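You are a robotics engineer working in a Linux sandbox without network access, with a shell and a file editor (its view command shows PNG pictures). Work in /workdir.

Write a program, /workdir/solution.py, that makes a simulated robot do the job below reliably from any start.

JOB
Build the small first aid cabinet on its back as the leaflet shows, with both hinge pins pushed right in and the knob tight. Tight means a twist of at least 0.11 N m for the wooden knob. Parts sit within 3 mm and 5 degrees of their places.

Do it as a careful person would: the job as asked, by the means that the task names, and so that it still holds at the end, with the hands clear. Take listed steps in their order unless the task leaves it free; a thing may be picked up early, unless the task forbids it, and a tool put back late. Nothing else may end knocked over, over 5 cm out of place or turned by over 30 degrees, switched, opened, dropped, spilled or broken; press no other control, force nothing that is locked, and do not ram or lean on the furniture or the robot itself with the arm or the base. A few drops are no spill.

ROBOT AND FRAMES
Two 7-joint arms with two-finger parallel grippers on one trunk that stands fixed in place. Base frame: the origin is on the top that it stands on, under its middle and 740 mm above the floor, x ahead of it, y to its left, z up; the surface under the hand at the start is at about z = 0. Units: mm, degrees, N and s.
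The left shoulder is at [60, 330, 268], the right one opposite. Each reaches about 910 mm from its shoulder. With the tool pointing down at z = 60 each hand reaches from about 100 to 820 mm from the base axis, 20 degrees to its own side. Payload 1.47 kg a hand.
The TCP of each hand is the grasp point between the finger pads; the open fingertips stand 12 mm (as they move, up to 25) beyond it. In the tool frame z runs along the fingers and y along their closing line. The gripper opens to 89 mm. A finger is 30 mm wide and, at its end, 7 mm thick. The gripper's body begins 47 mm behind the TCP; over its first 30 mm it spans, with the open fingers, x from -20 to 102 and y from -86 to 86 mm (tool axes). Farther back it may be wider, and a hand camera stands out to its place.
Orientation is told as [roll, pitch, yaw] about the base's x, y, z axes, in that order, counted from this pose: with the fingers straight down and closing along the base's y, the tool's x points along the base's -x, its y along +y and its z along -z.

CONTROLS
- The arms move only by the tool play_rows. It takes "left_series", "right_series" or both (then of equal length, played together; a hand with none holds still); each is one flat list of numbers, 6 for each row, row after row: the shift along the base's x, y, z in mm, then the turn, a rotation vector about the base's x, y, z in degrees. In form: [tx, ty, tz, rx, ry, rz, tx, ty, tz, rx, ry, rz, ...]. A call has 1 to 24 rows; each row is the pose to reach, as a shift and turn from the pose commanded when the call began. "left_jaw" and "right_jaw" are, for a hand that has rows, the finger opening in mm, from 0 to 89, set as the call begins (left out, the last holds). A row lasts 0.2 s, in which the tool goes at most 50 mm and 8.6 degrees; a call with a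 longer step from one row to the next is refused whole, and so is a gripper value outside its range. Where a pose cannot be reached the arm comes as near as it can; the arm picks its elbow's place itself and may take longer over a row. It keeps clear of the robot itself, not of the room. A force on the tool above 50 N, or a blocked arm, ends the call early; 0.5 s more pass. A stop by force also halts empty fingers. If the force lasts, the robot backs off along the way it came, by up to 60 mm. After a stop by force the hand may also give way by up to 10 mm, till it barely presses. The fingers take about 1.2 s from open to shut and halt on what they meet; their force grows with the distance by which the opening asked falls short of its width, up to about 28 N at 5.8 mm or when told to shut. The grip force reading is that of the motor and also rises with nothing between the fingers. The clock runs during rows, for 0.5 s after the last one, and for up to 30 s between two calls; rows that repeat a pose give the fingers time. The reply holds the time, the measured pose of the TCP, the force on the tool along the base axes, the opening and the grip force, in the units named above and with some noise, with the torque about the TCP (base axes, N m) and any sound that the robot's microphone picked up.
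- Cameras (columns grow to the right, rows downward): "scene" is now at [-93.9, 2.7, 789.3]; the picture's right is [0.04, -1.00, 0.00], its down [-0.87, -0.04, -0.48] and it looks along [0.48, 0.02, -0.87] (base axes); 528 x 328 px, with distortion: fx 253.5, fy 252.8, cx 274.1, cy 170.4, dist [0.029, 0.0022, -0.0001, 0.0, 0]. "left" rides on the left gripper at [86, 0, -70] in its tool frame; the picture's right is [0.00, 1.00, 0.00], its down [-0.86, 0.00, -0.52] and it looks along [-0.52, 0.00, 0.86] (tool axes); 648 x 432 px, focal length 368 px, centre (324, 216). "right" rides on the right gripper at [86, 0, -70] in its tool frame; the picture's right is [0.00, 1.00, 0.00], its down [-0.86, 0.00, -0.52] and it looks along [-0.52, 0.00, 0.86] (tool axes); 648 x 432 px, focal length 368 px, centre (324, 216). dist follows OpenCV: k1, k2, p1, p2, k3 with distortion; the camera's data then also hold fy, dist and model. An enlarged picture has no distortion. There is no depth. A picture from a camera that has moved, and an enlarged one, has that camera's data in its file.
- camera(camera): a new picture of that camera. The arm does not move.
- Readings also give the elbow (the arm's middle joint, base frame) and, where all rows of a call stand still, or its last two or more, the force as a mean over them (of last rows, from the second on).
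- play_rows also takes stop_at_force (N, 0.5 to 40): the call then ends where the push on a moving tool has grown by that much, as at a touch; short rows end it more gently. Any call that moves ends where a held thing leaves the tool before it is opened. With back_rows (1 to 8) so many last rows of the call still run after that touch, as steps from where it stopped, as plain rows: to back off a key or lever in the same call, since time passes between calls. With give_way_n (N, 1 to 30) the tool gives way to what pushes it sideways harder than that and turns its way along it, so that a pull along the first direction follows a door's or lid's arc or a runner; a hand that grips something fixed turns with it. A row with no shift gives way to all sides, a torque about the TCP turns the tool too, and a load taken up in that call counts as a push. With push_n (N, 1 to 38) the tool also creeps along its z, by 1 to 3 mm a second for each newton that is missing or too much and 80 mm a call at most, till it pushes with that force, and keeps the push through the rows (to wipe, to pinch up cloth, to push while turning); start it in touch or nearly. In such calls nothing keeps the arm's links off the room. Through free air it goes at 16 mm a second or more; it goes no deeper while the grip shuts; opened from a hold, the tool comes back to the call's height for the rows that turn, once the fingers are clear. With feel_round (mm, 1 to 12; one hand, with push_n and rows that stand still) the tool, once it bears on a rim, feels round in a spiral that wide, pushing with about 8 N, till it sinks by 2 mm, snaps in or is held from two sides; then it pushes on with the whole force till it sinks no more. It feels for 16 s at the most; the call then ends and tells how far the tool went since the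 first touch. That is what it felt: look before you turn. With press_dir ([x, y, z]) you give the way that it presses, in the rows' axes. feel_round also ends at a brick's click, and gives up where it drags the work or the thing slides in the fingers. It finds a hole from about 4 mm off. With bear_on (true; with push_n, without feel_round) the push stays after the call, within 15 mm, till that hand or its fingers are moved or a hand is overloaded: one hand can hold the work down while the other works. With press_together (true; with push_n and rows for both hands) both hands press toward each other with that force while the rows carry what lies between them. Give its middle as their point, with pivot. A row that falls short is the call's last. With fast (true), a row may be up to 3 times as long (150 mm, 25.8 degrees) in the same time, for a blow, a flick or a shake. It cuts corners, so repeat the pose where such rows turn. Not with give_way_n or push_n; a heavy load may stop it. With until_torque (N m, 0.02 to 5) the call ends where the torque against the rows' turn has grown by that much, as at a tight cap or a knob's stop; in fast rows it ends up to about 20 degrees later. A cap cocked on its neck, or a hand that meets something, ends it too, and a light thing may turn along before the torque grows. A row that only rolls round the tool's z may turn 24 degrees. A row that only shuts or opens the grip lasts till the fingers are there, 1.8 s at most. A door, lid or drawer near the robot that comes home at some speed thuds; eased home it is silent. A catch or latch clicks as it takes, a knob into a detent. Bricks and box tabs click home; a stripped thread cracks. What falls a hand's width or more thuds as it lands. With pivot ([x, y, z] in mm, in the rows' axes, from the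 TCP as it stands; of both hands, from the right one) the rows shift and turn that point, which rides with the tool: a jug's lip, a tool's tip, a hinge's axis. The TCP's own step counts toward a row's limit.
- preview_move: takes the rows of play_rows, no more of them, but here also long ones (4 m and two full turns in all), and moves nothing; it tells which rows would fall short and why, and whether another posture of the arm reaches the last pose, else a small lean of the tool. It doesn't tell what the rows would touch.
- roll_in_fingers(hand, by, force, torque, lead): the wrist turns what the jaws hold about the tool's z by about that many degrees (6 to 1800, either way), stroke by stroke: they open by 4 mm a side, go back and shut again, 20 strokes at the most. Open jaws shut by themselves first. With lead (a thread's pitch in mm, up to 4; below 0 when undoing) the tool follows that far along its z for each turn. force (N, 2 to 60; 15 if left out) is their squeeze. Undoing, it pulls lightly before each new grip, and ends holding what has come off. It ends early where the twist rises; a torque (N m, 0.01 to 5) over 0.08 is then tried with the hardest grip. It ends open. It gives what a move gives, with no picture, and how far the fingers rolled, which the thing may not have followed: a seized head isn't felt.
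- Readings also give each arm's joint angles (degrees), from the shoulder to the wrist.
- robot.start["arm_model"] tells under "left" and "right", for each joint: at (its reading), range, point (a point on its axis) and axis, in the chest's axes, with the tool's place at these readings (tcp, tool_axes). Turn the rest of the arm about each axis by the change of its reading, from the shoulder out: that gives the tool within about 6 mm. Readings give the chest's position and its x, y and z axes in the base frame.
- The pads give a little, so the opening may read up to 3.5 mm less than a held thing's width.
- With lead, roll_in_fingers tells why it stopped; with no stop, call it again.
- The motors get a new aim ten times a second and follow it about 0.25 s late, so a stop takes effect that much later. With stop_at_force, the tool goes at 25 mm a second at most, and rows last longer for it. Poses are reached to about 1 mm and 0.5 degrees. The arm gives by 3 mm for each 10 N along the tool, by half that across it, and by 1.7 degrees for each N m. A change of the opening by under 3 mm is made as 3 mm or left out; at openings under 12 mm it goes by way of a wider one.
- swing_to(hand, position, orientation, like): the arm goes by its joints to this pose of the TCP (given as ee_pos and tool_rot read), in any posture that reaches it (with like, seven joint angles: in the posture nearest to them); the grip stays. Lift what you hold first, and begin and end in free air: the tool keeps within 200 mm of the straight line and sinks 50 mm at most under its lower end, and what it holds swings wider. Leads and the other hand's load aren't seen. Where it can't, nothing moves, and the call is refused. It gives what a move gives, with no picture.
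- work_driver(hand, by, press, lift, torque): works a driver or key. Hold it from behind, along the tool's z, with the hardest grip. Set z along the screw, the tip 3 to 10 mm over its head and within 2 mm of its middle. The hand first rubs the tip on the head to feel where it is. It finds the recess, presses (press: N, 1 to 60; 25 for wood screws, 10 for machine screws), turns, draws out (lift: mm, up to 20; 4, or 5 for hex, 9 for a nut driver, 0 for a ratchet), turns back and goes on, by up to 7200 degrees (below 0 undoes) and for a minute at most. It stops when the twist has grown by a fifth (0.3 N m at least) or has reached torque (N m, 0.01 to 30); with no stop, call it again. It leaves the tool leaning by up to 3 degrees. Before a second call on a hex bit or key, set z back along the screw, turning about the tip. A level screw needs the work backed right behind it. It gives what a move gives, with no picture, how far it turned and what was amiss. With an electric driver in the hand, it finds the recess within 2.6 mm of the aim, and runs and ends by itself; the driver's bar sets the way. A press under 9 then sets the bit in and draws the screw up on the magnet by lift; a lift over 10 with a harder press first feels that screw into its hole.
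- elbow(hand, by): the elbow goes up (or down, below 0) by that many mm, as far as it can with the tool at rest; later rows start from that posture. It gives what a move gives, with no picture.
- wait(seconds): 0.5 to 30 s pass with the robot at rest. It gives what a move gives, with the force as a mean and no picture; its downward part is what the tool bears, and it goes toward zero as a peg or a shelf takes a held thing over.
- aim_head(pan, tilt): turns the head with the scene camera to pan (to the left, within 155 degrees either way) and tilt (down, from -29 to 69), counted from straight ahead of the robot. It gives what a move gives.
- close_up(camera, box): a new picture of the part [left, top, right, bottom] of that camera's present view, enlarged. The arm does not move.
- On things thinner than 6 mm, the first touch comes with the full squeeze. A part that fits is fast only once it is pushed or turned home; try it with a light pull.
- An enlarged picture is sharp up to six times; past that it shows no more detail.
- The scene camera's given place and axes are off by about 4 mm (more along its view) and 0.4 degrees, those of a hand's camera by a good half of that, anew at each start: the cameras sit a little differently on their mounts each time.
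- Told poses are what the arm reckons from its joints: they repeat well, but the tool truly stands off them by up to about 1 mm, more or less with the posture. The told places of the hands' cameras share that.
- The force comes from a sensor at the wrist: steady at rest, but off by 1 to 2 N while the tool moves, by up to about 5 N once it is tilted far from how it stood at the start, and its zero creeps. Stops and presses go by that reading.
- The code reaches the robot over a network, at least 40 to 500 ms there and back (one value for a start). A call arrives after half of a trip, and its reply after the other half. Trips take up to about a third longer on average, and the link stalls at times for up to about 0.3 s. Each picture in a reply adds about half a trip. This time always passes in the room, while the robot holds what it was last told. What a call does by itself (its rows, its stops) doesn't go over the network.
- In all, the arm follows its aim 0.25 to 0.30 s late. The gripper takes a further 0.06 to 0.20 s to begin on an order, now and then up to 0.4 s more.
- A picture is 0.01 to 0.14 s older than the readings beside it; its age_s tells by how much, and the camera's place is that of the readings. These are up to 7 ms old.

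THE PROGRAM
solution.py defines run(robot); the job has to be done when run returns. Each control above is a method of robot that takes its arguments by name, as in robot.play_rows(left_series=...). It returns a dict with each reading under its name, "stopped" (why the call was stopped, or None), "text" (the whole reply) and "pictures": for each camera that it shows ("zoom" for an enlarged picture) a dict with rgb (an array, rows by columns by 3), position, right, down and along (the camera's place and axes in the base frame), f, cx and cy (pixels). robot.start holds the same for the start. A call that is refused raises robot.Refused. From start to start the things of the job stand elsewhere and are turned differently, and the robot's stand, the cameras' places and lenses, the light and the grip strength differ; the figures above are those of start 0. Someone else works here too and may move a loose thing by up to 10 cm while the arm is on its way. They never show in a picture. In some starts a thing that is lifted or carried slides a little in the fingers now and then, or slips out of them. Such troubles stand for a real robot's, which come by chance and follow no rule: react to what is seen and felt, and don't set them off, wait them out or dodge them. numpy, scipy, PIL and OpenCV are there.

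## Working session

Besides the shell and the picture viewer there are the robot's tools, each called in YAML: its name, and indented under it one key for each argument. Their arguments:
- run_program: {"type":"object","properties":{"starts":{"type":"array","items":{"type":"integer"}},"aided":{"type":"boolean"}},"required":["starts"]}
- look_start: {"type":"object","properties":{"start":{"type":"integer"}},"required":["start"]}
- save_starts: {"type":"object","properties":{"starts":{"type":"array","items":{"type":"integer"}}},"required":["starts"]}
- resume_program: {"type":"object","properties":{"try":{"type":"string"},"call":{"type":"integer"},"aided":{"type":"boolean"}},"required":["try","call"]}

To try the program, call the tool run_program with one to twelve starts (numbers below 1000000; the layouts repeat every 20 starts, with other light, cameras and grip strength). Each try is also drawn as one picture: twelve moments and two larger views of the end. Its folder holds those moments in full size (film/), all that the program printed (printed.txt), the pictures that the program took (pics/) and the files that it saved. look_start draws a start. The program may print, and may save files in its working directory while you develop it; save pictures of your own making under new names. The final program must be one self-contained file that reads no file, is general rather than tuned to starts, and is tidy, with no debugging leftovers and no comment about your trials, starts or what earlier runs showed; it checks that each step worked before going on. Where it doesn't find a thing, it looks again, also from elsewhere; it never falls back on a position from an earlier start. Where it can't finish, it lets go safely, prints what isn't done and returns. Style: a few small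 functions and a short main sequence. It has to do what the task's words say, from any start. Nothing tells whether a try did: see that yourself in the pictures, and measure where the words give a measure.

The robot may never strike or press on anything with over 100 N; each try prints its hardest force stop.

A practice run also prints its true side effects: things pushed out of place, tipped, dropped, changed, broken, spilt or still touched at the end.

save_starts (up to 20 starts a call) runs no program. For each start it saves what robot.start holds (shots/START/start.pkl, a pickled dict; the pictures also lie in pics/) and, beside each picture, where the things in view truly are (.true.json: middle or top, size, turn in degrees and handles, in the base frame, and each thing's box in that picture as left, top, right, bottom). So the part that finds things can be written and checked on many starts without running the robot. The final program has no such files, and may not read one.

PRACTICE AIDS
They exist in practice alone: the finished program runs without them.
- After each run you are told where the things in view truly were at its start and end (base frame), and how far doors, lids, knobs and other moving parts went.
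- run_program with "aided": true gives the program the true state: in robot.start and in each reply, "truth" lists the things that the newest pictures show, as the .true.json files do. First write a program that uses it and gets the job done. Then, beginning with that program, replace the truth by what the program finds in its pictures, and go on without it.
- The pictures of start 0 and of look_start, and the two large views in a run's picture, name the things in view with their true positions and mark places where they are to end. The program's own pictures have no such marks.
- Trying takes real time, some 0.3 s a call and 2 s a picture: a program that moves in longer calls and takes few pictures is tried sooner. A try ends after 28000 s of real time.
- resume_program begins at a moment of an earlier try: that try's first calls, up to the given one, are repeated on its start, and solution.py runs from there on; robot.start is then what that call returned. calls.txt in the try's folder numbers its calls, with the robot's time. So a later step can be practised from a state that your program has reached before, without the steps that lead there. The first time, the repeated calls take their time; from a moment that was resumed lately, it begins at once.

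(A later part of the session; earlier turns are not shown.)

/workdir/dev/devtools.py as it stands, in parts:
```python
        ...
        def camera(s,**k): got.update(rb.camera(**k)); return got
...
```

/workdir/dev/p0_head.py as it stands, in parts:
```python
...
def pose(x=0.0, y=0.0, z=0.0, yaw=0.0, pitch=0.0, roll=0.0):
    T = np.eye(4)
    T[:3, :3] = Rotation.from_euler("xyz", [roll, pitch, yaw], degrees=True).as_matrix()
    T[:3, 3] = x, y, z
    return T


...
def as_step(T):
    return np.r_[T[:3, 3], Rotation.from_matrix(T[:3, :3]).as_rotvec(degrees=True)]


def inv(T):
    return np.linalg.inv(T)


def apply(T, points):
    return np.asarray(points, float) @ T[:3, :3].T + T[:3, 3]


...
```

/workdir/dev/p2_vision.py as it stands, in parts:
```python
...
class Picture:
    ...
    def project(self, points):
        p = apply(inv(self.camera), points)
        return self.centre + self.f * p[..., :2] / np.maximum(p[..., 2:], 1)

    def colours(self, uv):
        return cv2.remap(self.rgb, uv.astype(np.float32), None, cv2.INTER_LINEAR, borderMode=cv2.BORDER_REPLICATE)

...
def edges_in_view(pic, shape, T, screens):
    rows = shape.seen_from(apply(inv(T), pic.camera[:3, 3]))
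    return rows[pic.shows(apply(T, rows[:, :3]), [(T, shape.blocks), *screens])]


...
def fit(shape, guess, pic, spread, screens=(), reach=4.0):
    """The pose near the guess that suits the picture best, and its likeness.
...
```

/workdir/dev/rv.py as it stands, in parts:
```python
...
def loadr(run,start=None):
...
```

View /workdir/pics/a.png

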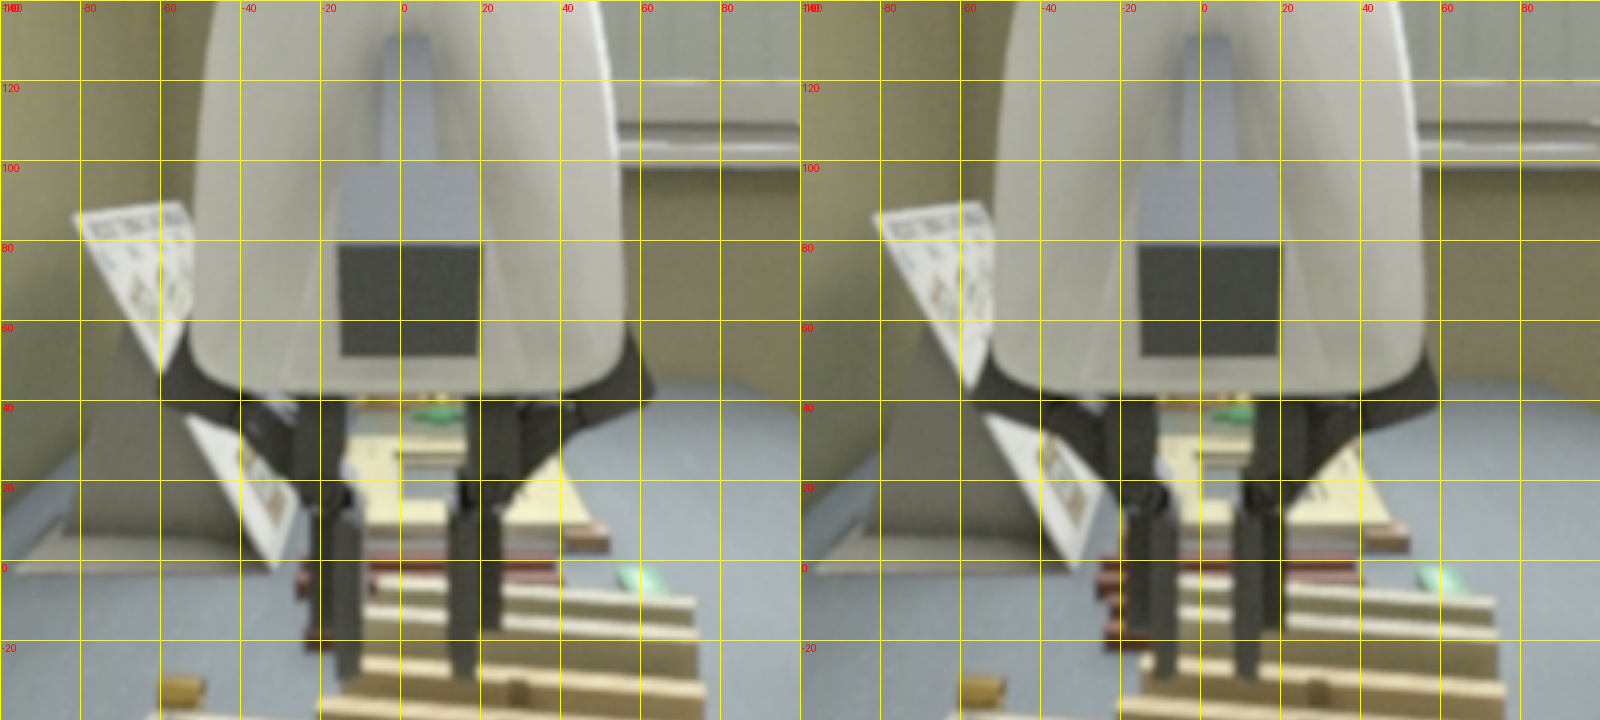

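```bash
cd /workdir/dev; cat > h1.py <<'E'
from rv import *
SH={p.name:p.shape for _,_,p,_ in STEPS}
for run,s in [(21,0),(21,9),(21,3),(20,0),(20,9)]:
    P,D=loadr(run,s); print(run,s)
    for n,d in enumerate(D['pics']):
        if d['part'] is None: continue
        p=P[n]; shape=SH[p.part]
        f=[f for f in D['fits'] if f['n']==n]
        tool=p.tool
        # tool pose at the picture, from the grip picture's camera-to-tool relation
        g=max(f['n'] for f in D['fits'] if f['who']=='take' and f['n']<n); G=P[g]
        tool=p.camera@inv(G.camera)@G.tool
        H=tool@p.held
        x=min((x for x in p.truth if p.part.split()[-1] in x['name']),key=lambda x:np.linalg.norm(x['centre']-H[:3,3]))
        b=shape.blocks; mid={'hinge side':32.5,'plain side':38.5}.get(p.part,-b[0,0,2]/2)
        tr=apply(inv(H),x['centre'])+(0,0,mid); sg=np.sign(p.held[0,0])
        res=[]
        for sp,reach in (((2,.1,4,.05,1,.05),3),((2,.1,4,.05,.2,.05),1.5)):
            T,l=fit(shape,H,p,sp,reach=reach); e=as_step(inv(H)@T); T0,l0=fit(shape,G.tool@p.held,G,sp,reach=reach); e0=as_step(inv(G.tool@p.held)@T0)
            res.append(f'x {sg*e[0]:5.1f} z {e[2]:5.1f} p {sg*e[4]:5.1f} like {l:.2f} (grip {sg*e0[0]:5.1f} {e0[2]:5.1f} {sg*e0[4]:5.1f})')
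        print(f'  {n:3d} {p.part:10s} true x {sg*tr[0]:5.1f} z {tr[2]:5.1f} |',' | '.join(res))
E
python3 h1.py
```

```text
21 0
   17 hinge side true x   0.1 z   0.4 | x   1.5 z  -1.8 p  -1.0 like 0.53 (grip   1.0  -1.1  -0.5) | x   0.9 z  -1.4 p  -0.2 like 0.54 (grip   0.8  -1.0  -0.2)
   22 plain side true x  -0.3 z   0.5 | x   0.5 z  -0.6 p  -0.7 like 0.59 (grip   0.1  -0.2  -0.2) | x   0.3 z  -0.3 p  -0.2 like 0.59 (grip   0.1  -0.1  -0.1)
   26 plain side true x  -0.1 z   0.8 | x   0.7 z  -0.8 p  -0.8 like 0.62 (grip   0.3  -0.4  -0.3) | x   0.4 z  -0.6 p  -0.2 like 0.62 (grip   0.2  -0.4  -0.1)
   30 plain side true x   0.2 z  -3.1 | x   0.6 z  -4.6 p  -0.8 like 0.60 (grip   0.3  -0.5  -0.4) | x   0.3 z  -4.1 p  -0.2 like 0.60 (grip   0.2  -0.4  -0.2)
   34 plain side true x   0.2 z  -6.0 | x   0.7 z  -6.7 p  -2.3 like 0.59 (grip   0.3  -0.4  -0.3) | x   0.3 z  -7.3 p  -0.2 like 0.65 (grip   0.2  -0.4  -0.1)
   38 plain side true x  -0.7 z   0.1 | x   0.6 z  -0.8 p  -0.8 like 0.66 (grip   0.3  -0.4  -0.3) | x   0.4 z  -0.5 p  -0.2 like 0.69 (grip   0.2  -0.4  -0.1)
   42 plain side true x  -0.2 z   1.0 | x   0.8 z  -1.0 p  -1.1 like 0.68 (grip   0.3  -0.4  -0.5) | x   0.3 z  -0.6 p  -0.3 like 0.69 (grip   0.2  -0.4  -0.2)
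   46 plain side true x  -0.3 z  -1.8 | x   0.5 z  -3.2 p  -0.8 like 0.57 (grip   0.3  -0.4  -0.3) | x   0.2 z  -2.8 p  -0.2 like 0.58 (grip   0.2  -0.3  -0.1)
   50 plain side true x  -0.3 z  -5.7 | x   0.6 z  -7.5 p  -1.0 like 0.65 (grip   0.3  -0.6  -0.2) | x   0.2 z  -6.9 p  -0.3 like 0.66 (grip   0.3  -0.5  -0.1)
21 9
   17 hinge side true x  -0.4 z   0.3 | x   1.2 z  -1.3 p  -1.1 like 0.58 (grip   0.6  -0.6  -0.5) | x   1.2 z  -1.9 p  -0.1 like 0.58 (grip   0.5  -0.6  -0.2)
   21 hinge side true x  -0.2 z   0.5 | x   1.1 z  -1.2 p  -1.1 like 0.55 (grip   0.5  -0.5  -0.6) | x   1.0 z  -1.7 p  -0.2 like 0.56 (grip   0.5  -0.6  -0.2)
   26 plain side true x  -0.1 z  -0.4 | x   0.5 z  -0.5 p  -1.1 like 0.70 (grip   0.2  -0.1  -0.5) | x   0.3 z  -0.7 p  -0.2 like 0.71 (grip   0.1  -0.0  -0.2)
   31 end board  true x  -1.3 z   0.3 | x   0.5 z  -2.6 p   0.0 like 0.89 (grip   0.5  -2.4   0.1) | x   0.5 z  -2.6 p   0.0 like 0.89 (grip   0.5  -2.3   0.0)
   36 end board  true x  -1.4 z   0.0 | x   0.5 z  -2.1 p  -0.2 like 0.79 (grip   0.4  -1.7  -0.2) | x   0.5 z  -2.3 p  -0.0 like 0.79 (grip   0.4  -1.8  -0.0)
   41 shelf      true x  -1.0 z  -0.1 | x   0.5 z  -0.1 p  -1.9 like 0.82 (grip   0.2   0.1  -0.9) | x   0.4 z  -1.7 p  -0.1 like 0.72 (grip   0.1  -0.1  -0.1)
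   46 shelf      true x   0.9 z   0.4 | x   0.2 z  -0.2 p  -1.0 like 0.62 (grip   0.2   0.1  -0.7) | x  -0.0 z  -0.2 p  -0.2 like 0.63 (grip   0.0  -0.0  -0.1)
   50 shelf      true x   1.1 z  -0.4 | x   0.3 z  -0.2 p  -1.3 like 0.67 (grip   0.3  -0.1  -0.8) | x   0.0 z  -0.3 p  -0.2 like 0.64 (grip   0.1  -0.2  -0.1)
   55 divider    true x   2.6 z  -0.3 | x  -0.6 z   0.9 p   0.5 like 0.26 (grip  -0.1   0.0   0.4) | x   0.1 z   0.2 p   0.0 like 0.26 (grip   0.4  -0.5   0.0)
   60 rail       true x   0.4 z   0.5 | x   0.5 z  -1.8 p  -0.9 like 0.89 (grip   0.8  -3.9  -0.1) | x   0.7 z  -2.9 p  -0.0 like 0.89 (grip   0.8  -4.0  -0.0)
   68 rail       true x   0.7 z   0.7 | x   0.5 z  -2.5 p  -0.5 like 0.89 (grip   0.8  -3.9   0.1) | x   0.6 z  -3.0 p  -0.0 like 0.89 (grip   0.8  -3.8   0.0)
   73 rail       true x   1.1 z  -0.0 | x   0.3 z  -1.7 p  -0.4 like 0.89 (grip   0.7  -3.3  -0.1) | x   0.3 z  -2.2 p  -0.0 like 0.89 (grip   0.7  -3.3  -0.0)
21 3
   18 hinge side true x  -0.8 z  -0.3 | x   0.6 z  -0.7 p  -0.9 like 0.50 (grip   0.5  -0.4  -0.5) | x   0.3 z  -0.6 p  -0.2 like 0.52 (grip   0.4  -0.5  -0.2)
   22 hinge side true x  -0.9 z   0.1 | x   0.8 z  -0.9 p  -1.0 like 0.51 (grip   0.5  -0.4  -0.5) | x   0.7 z  -1.1 p  -0.2 like 0.50 (grip   0.4  -0.6  -0.1)
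   27 plain side true x   0.6 z  -0.2 | x   0.2 z  -0.0 p  -0.6 like 0.64 (grip   0.1  -0.0  -0.5) | x  -0.1 z   0.2 p  -0.1 like 0.64 (grip   0.0   0.0  -0.2)
   31 plain side true x   0.0 z   0.4 | x   0.1 z   0.2 p  -0.4 like 0.66 (grip   0.1   0.0  -0.4) | x  -0.1 z   0.4 p   0.0 like 0.61 (grip   0.0   0.1  -0.2)
   36 end board  true x   1.1 z   0.4 | x   0.3 z  -1.8 p   0.1 like 0.89 (grip   0.4  -2.2   0.4) | x   0.3 z  -1.7 p   0.0 like 0.89 (grip   0.4  -1.9   0.0)
   41 end board  true x   0.4 z   0.3 | x   0.4 z  -2.6 p   0.5 like 0.79 (grip   0.3  -2.8   0.8) | x   0.4 z  -2.2 p   0.0 like 0.79 (grip   0.4  -2.1   0.0)
   46 shelf      true x   0.8 z  -0.2 | x   0.4 z  -0.0 p  -1.5 like 0.83 (grip   0.2   0.2  -0.8) | x   0.5 z  -2.2 p   0.0 like 0.64 (grip   0.1  -0.4  -0.1)
   51 shelf      true x  -0.7 z   0.1 | x   0.2 z   0.4 p  -1.1 like 0.74 (grip   0.1   0.4  -0.8) | x  -0.1 z   0.4 p  -0.2 like 0.73 (grip   0.0   0.0  -0.1)
   56 divider    true x   0.2 z   0.3 | x  -0.5 z   1.8 p  -1.4 like 0.35 (grip   0.5  -0.6  -0.1) | x   0.8 z  -1.3 p  -0.0 like 0.03 (grip   0.3  -0.3  -0.0)
   61 rail       true x  -0.7 z   0.4 | x   0.3 z  -1.4 p  -1.1 like 0.89 (grip   0.9  -4.4  -0.3) | x   0.5 z  -2.9 p  -0.0 like 0.89 (grip   0.9  -4.6  -0.0)
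   72 rail       true x  -0.6 z   0.2 | x   0.0 z  -0.4 p  -1.4 like 0.89 (grip   0.8  -4.2  -0.0) | x   0.2 z  -1.8 p  -0.0 like 0.89 (grip   0.8  -4.3   0.0)
20 0
   17 hinge side true x  -0.2 z   0.2 | x   1.3 z  -1.7 p  -0.9 like 0.53 (grip   1.1  -1.3  -0.6) | x   1.1 z  -1.8 p  -0.2 like 0.53 (grip   0.9  -1.2  -0.2)
   22 plain side true x   0.2 z   0.7 | x   0.8 z  -1.1 p  -1.1 like 0.58 (grip   0.4  -0.6  -0.4) | x   0.4 z  -0.7 p  -0.3 like 0.58 (grip   0.3  -0.5  -0.2)
   27 end board  true x  -0.1 z   0.0 | x   0.9 z  -3.2 p  -0.1 like 0.82 (grip   0.7  -3.2   0.1) | x   0.8 z  -3.3 p  -0.0 like 0.82 (grip   0.7  -3.1   0.0)
   31 end board  true x  -0.6 z  -6.4 | x   2.1 z  -8.2 p   1.3 like 0.89 (grip   0.7  -3.1  -0.0) | x   2.3 z  -6.9 p   0.0 like 0.89 (grip   0.7  -3.1  -0.0)
   35 end board  true x  -0.3 z   0.4 | x   0.8 z  -3.2 p  -0.1 like 0.80 (grip   0.7  -2.7  -0.3) | x   0.8 z  -3.2 p  -0.0 like 0.80 (grip   0.7  -3.0  -0.0)
   40 end board  true x  -0.2 z  -0.2 | x   0.9 z  -3.3 p  -0.3 like 0.80 (grip   0.8  -3.1  -0.1) | x   0.8 z  -3.5 p  -0.0 like 0.80 (grip   0.7  -3.2  -0.0)
   45 shelf      true x  -0.2 z   0.9 | x   0.7 z  -0.9 p  -1.5 like 0.74 (grip   0.5  -0.7  -0.8) | x   0.3 z  -0.8 p  -0.2 like 0.72 (grip   0.3  -0.8  -0.1)
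   49 shelf      true x  -0.4 z  -0.1 | x   0.9 z  -1.2 p  -1.5 like 0.73 (grip   0.5  -0.9  -0.8) | x   0.5 z  -1.3 p  -0.2 like 0.72 (grip   0.3  -1.0  -0.1)
   53 shelf      true x  -0.2 z   0.5 | x   0.8 z  -1.2 p  -1.4 like 0.73 (grip   0.5  -1.0  -0.8) | x   0.4 z  -1.2 p  -0.2 like 0.71 (grip   0.3  -1.1  -0.1)
   57 shelf      true x   0.0 z   0.4 | x   0.8 z  -1.0 p  -1.5 like 0.72 (grip   0.5  -0.8  -0.7) | x   0.4 z  -1.0 p  -0.2 like 0.72 (grip   0.3  -0.8  -0.1)
   62 shelf      true x  -0.3 z   0.4 | x   0.4 z  -0.8 p  -1.2 like 0.59 (grip   0.5  -0.6  -0.8) | x   0.1 z  -0.9 p  -0.2 like 0.58 (grip   0.2  -0.6  -0.2)
   71 divider    true x   0.6 z   0.8 | x   0.6 z  -0.6 p  -0.1 like 0.26 (grip   0.4  -0.4  -0.2) | x   0.6 z  -0.6 p  -0.0 like 0.26 (grip   0.2  -0.2  -0.0)
   76 rail       true x   2.9 z  -1.4 | x   2.4 z  -2.0 p  -0.3 like 0.89 (grip   2.8  -3.1   0.6) | x   0.0 z  -1.9 p  -0.0 like 0.00 (grip  -0.0  -2.8   0.0)
   80 rail       true x   2.9 z   0.1 | x   2.3 z  -0.1 p  -1.0 like 0.89 (grip   2.8  -3.0   0.7) | x  -0.0 z  -0.4 p  -0.1 like 0.00 (grip   0.0  -2.5   0.1)
   85 rail       true x   2.4 z  -0.0 | x   2.4 z  -0.4 p  -1.0 like 0.89 (grip   2.6  -1.7  -0.4) | x   0.0 z  -1.1 p  -0.1 like 0.00 (grip  -0.0  -2.2  -0.0)
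20 9
   17 hinge side true x   0.5 z   0.4 | x   1.3 z  -1.4 p  -1.1 like 0.46 (grip   0.7  -0.7  -0.5) | x   1.2 z  -1.9 p  -0.2 like 0.48 (grip   0.5  -0.7  -0.2)
   22 plain side true x   0.5 z   0.2 | x   0.6 z  -0.6 p  -1.1 like 0.58 (grip   0.2  -0.1  -0.4) | x   0.3 z  -0.3 p  -0.3 like 0.59 (grip   0.1  -0.1  -0.2)
   27 end board  true x   0.1 z  -0.3 | x   0.5 z  -1.6 p  -0.3 like 0.89 (grip   0.4  -1.4  -0.2) | x   0.5 z  -2.0 p  -0.0 like 0.89 (grip   0.4  -1.6  -0.0)
   32 end board  true x   1.0 z   0.6 | x   0.5 z  -1.9 p  -0.3 like 0.78 (grip   0.5  -1.7  -0.2) | x   0.5 z  -2.2 p  -0.0 like 0.78 (grip   0.5  -1.9  -0.0)
   37 shelf      true x   0.3 z  -0.2 | x   0.5 z  -0.1 p  -1.6 like 0.80 (grip   0.2   0.1  -0.8) | x   0.1 z  -0.1 p  -0.2 like 0.81 (grip   0.0   0.1  -0.1)
   42 shelf      true x   0.3 z   0.3 | x   0.2 z  -0.3 p  -1.1 like 0.58 (grip   0.2  -0.1  -0.6) | x  -0.1 z  -0.5 p  -0.2 like 0.56 (grip   0.1  -0.0  -0.1)
   47 divider    true x   1.1 z  -0.2 | x   0.9 z  -0.3 p  -1.2 like 0.39 (grip   0.8  -0.9  -0.3) | x   1.4 z  -1.8 p  -0.0 like 0.34 (grip   0.5  -0.6  -0.0)
   52 rail       true x   2.5 z   0.8 | x   2.6 z  -0.5 p  -1.6 like 0.89 (grip   3.1  -3.4  -0.4) | x  -0.0 z  -1.1 p  -0.1 like 0.02 (grip   0.0  -3.7  -0.0)
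   57 rail       true x   2.7 z  -0.4 | x   2.5 z  -0.5 p  -1.3 like 0.89 (grip   3.2  -3.7   0.0) | x   0.0 z  -1.4 p  -0.1 like 0.00 (grip  -0.0  -3.8   0.0)
```

```bash
cd /workdir/dev; cat > h1.py <<'E'
from rv import *
SH={p.name:p.shape for _,_,p,_ in STEPS}
def zfit(shape,H,p):
    return max((fit(shape,pose(z=-d)@H,p,(.1,.1,3,.05,.05,.05),reach=1) for d in (0,3,6,9)),key=lambda f:f[1])
def zscan(shape,H,p):
    ds=np.arange(-2,12,.25); sc=[]
    for d in ds:
        T=pose(z=-d)@H
        rows=edges_in_view(p,shape,T,[]); rows=rows[abs(rows[:,6])>.7]
        c=p.colours(p.project(apply(T,rows[:,:3]+np.multiply.outer((-.3,.3),rows[:,6:9]))))
        sc.append(np.sqrt(np.linalg.norm(c[0]-c[1],axis=1)).mean())
    return ds[np.argmax(sc)],max(sc),np.median(sc)
for run,s in [(21,0),(21,9),(21,3),(20,0)]:
    P,D=loadr(run,s); print(run,s)
    for n,d in enumerate(D['pics']):
        if d['part'] is None: continue
        p=P[n]; shape=SH[p.part]
        g=max(f['n'] for f in D['fits'] if f['who']=='take' and f['n']<n); G=P[g]
        tool=p.camera@inv(G.camera)@G.tool
        H=tool@p.held
        x=min((x for x in p.truth if p.part.split()[-1] in x['name']),key=lambda x:np.linalg.norm(x['centre']-H[:3,3]))
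        b=shape.blocks; mid={'hinge side':32.5,'plain side':38.5}.get(p.part,-b[0,0,2]/2)
        tr=apply(inv(H),x['centre'])+(0,0,mid)
        T,l=zfit(shape,H,p); T0,l0=zfit(shape,G.tool@p.held,G); z=(inv(H)@T)[2,3]; z0=(inv(G.tool@p.held)@T0)[2,3]
        print(f'  {n:3d} {p.part:10s} true z {tr[2]:5.1f} | fit {z:5.1f} - {z0:5.1f} = {z-z0:5.1f} like {l:.2f} | scan',np.array(zscan(shape,H,p)),np.array(zscan(shape,G.tool@p.held,G)))
E
python3 h1.py
```

```text
21 0
   17 hinge side true z   0.4 | fit  -0.4 -  -0.3 =  -0.1 like 0.56 | scan [-0.25  7.91  2.03] [0.   8.92 1.73]
   22 plain side true z   0.5 | fit  -0.0 -  -0.1 =   0.0 like 0.60 | scan [0.   6.88 2.13] [0.   9.23 2.43]
   26 plain side true z   0.8 | fit  -0.2 -  -0.2 =  -0.0 like 0.63 | scan [0.   6.81 2.06] [0.   8.96 2.14]
   30 plain side true z  -3.1 | fit  -3.8 -  -0.2 =  -3.6 like 0.58 | scan [3.75 6.93 2.01] [0.   9.37 2.12]
   34 plain side true z  -6.0 | fit  -6.9 -  -0.2 =  -6.7 like 0.66 | scan [6.75 6.5  2.04] [0.   9.18 2.12]
   38 plain side true z   0.1 | fit  -0.2 -  -0.2 =   0.0 like 0.69 | scan [0.   7.83 1.98] [0.   9.14 2.26]
   42 plain side true z   1.0 | fit  -0.2 -  -0.2 =  -0.0 like 0.69 | scan [0.   7.39 1.95] [0.   8.99 2.09]
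   46 plain side true z  -1.8 | fit  -2.6 -  -0.2 =  -2.4 like 0.60 | scan [2.5  6.81 1.98] [0.   9.11 2.17]
   50 plain side true z  -5.7 | fit  -6.6 -  -0.3 =  -6.3 like 0.67 | scan [6.5  6.92 2.07] [0.25 9.26 2.21]
21 9
   17 hinge side true z   0.3 | fit  -0.5 -  -0.3 =  -0.2 like 0.58 | scan [0.   8.49 2.07] [0.   8.62 1.69]
   21 hinge side true z   0.5 | fit  -2.5 -  -0.3 =  -2.2 like 0.56 | scan [0.   8.32 2.12] [-0.25  8.59  1.8 ]
   26 plain side true z  -0.4 | fit  -0.4 -  -0.0 =  -0.4 like 0.71 | scan [-0.25  8.75  2.  ] [-0.25  9.07  2.05]
   31 end board  true z   0.3 | fit  -1.5 -  -1.2 =  -0.3 like 0.89 | scan [ 0.   11.21  2.37] [ 0.   12.49  2.41]
   36 end board  true z   0.0 | fit  -1.5 -  -1.0 =  -0.5 like 0.79 | scan [-0.25 11.68  2.36] [-0.25 12.76  2.42]
   41 shelf      true z  -0.1 | fit  -1.6 -  -0.2 =  -1.4 like 0.71 | scan [-0.25  9.36  1.67] [-0.25  8.74  1.54]
   46 shelf      true z   0.4 | fit  -0.3 -  -0.1 =  -0.2 like 0.66 | scan [0.   6.6  1.73] [-0.25  9.31  1.85]
   50 shelf      true z  -0.4 | fit  -1.4 -  -0.2 =  -1.2 like 0.67 | scan [0.   6.98 1.75] [0.   9.25 1.61]
   55 divider    true z  -0.3 | fit   0.2 -  -0.2 =   0.5 like 0.26 | scan [-0.25  4.64  1.27] [0.   4.56 1.39]
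   60 rail       true z   0.5 | fit  -3.0 -  -3.8 =   0.8 like 0.89 | scan [-1.75 11.88  2.52] [-1.75  7.44  2.67]
   68 rail       true z   0.7 | fit  -1.7 -  -3.6 =   1.9 like 0.89 | scan [-1.25 12.1   2.11] [-1.25  7.06  2.63]
   73 rail       true z  -0.0 | fit  -1.2 -  -2.5 =   1.3 like 0.89 | scan [-1.25 10.48  2.13] [-1.25  6.57  2.59]
21 3
   18 hinge side true z  -0.3 | fit  -0.4 -  -0.1 =  -0.2 like 0.56 | scan [-0.25  9.36  2.03] [-0.25 10.98  1.96]
   22 hinge side true z   0.1 | fit  -0.5 -  -0.2 =  -0.3 like 0.52 | scan [-0.25  9.37  2.22] [-0.25 11.33  1.87]
   27 plain side true z  -0.2 | fit   0.2 -   0.1 =   0.1 like 0.64 | scan [-0.25 10.55  2.16] [-0.25 12.88  2.44]
   31 plain side true z   0.4 | fit   0.3 -   0.1 =   0.2 like 0.61 | scan [-0.25 10.96  2.13] [-0.25 12.7   2.48]
   36 end board  true z   0.4 | fit  -1.0 -  -1.0 =   0.0 like 0.89 | scan [-0.5  11.54  3.42] [-0.5  12.65  3.36]
   41 end board  true z   0.3 | fit  -1.1 -  -1.1 =   0.1 like 0.81 | scan [-0.75 11.74  4.19] [-0.25 13.27  3.72]
   46 shelf      true z  -0.2 | fit  -1.3 -  -0.3 =  -0.9 like 0.83 | scan [-0.25  9.1   2.08] [-0.25 10.58  1.97]
   51 shelf      true z   0.1 | fit  -0.7 -  -0.2 =  -0.4 like 0.75 | scan [-0.5   7.17  1.86] [-0.5  10.87  1.89]
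   56 divider    true z   0.3 | fit  -2.7 -  -0.1 =  -2.6 like 0.10 | scan [0.25 5.7  1.58] [0.   6.47 1.82]
   61 rail       true z   0.4 | fit  -0.0 -  -4.5 =   4.5 like 0.89 | scan [-1.75  7.8   2.55] [-1.75  8.13  2.67]
   72 rail       true z   0.2 | fit  -0.4 -  -3.7 =   3.3 like 0.89 | scan [-2.    8.82  2.07] [-1.5   6.82  2.77]
20 0
   17 hinge side true z   0.2 | fit  -0.5 -  -0.3 =  -0.1 like 0.50 | scan [0.   6.86 1.98] [0.   8.69 1.76]
   22 plain side true z   0.7 | fit  -0.3 -  -0.3 =   0.0 like 0.58 | scan [0.   7.64 2.02] [0.25 9.46 2.13]
   27 end board  true z   0.0 | fit  -3.0 -  -1.8 =  -1.1 like 0.82 | scan [-0.25 11.01  2.11] [ 0.25 12.19  2.24]
   31 end board  true z  -6.4 | fit  -6.7 -  -1.9 =  -4.8 like 0.37 | scan [-2.    8.77  1.95] [ 0.25 13.3   2.06]
   35 end board  true z   0.4 | fit  -2.3 -  -1.7 =  -0.6 like 0.81 | scan [-0.25 10.98  2.38] [ 0.   13.54  2.31]
   40 end board  true z  -0.2 | fit  -3.9 -  -1.8 =  -2.1 like 0.81 | scan [-0.5  11.19  2.28] [ 0.25 13.24  2.14]
   45 shelf      true z   0.9 | fit  -1.6 -  -0.5 =  -1.1 like 0.73 | scan [0.25 7.74 1.68] [0.25 8.65 1.74]
   49 shelf      true z  -0.1 | fit  -0.6 -  -0.6 =   0.1 like 0.71 | scan [0.5  7.48 1.8 ] [0.5  9.19 1.65]
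   53 shelf      true z   0.5 | fit  -0.6 -  -0.7 =   0.1 like 0.71 | scan [0.5  7.11 1.53] [0.5  8.93 1.83]
   57 shelf      true z   0.4 | fit  -0.4 -  -0.5 =   0.1 like 0.70 | scan [0.25 7.38 1.78] [0.5  9.09 1.61]
   62 shelf      true z   0.4 | fit  -0.9 -  -0.4 =  -0.5 like 0.59 | scan [0.5  5.79 1.75] [0.25 9.32 1.84]
   71 divider    true z   0.8 | fit   0.2 -  -0.1 =   0.3 like 0.26 | scan [0.   4.56 1.37] [0.   4.47 1.6 ]
   76 rail       true z  -1.4 | fit  -1.8 -  -2.7 =   0.9 like 0.00 | scan [11.75  6.36  2.39] [2.5  2.6  1.75]
   80 rail       true z   0.1 | fit  -0.4 -  -2.4 =   2.0 like 0.00 | scan [11.75  6.    2.2 ] [-1.75  2.14  1.52]
   85 rail       true z  -0.0 | fit  -1.1 -  -2.5 =   1.4 like 0.00 | scan [11.75  4.21  1.7 ] [5.75 2.56 2.01]
```

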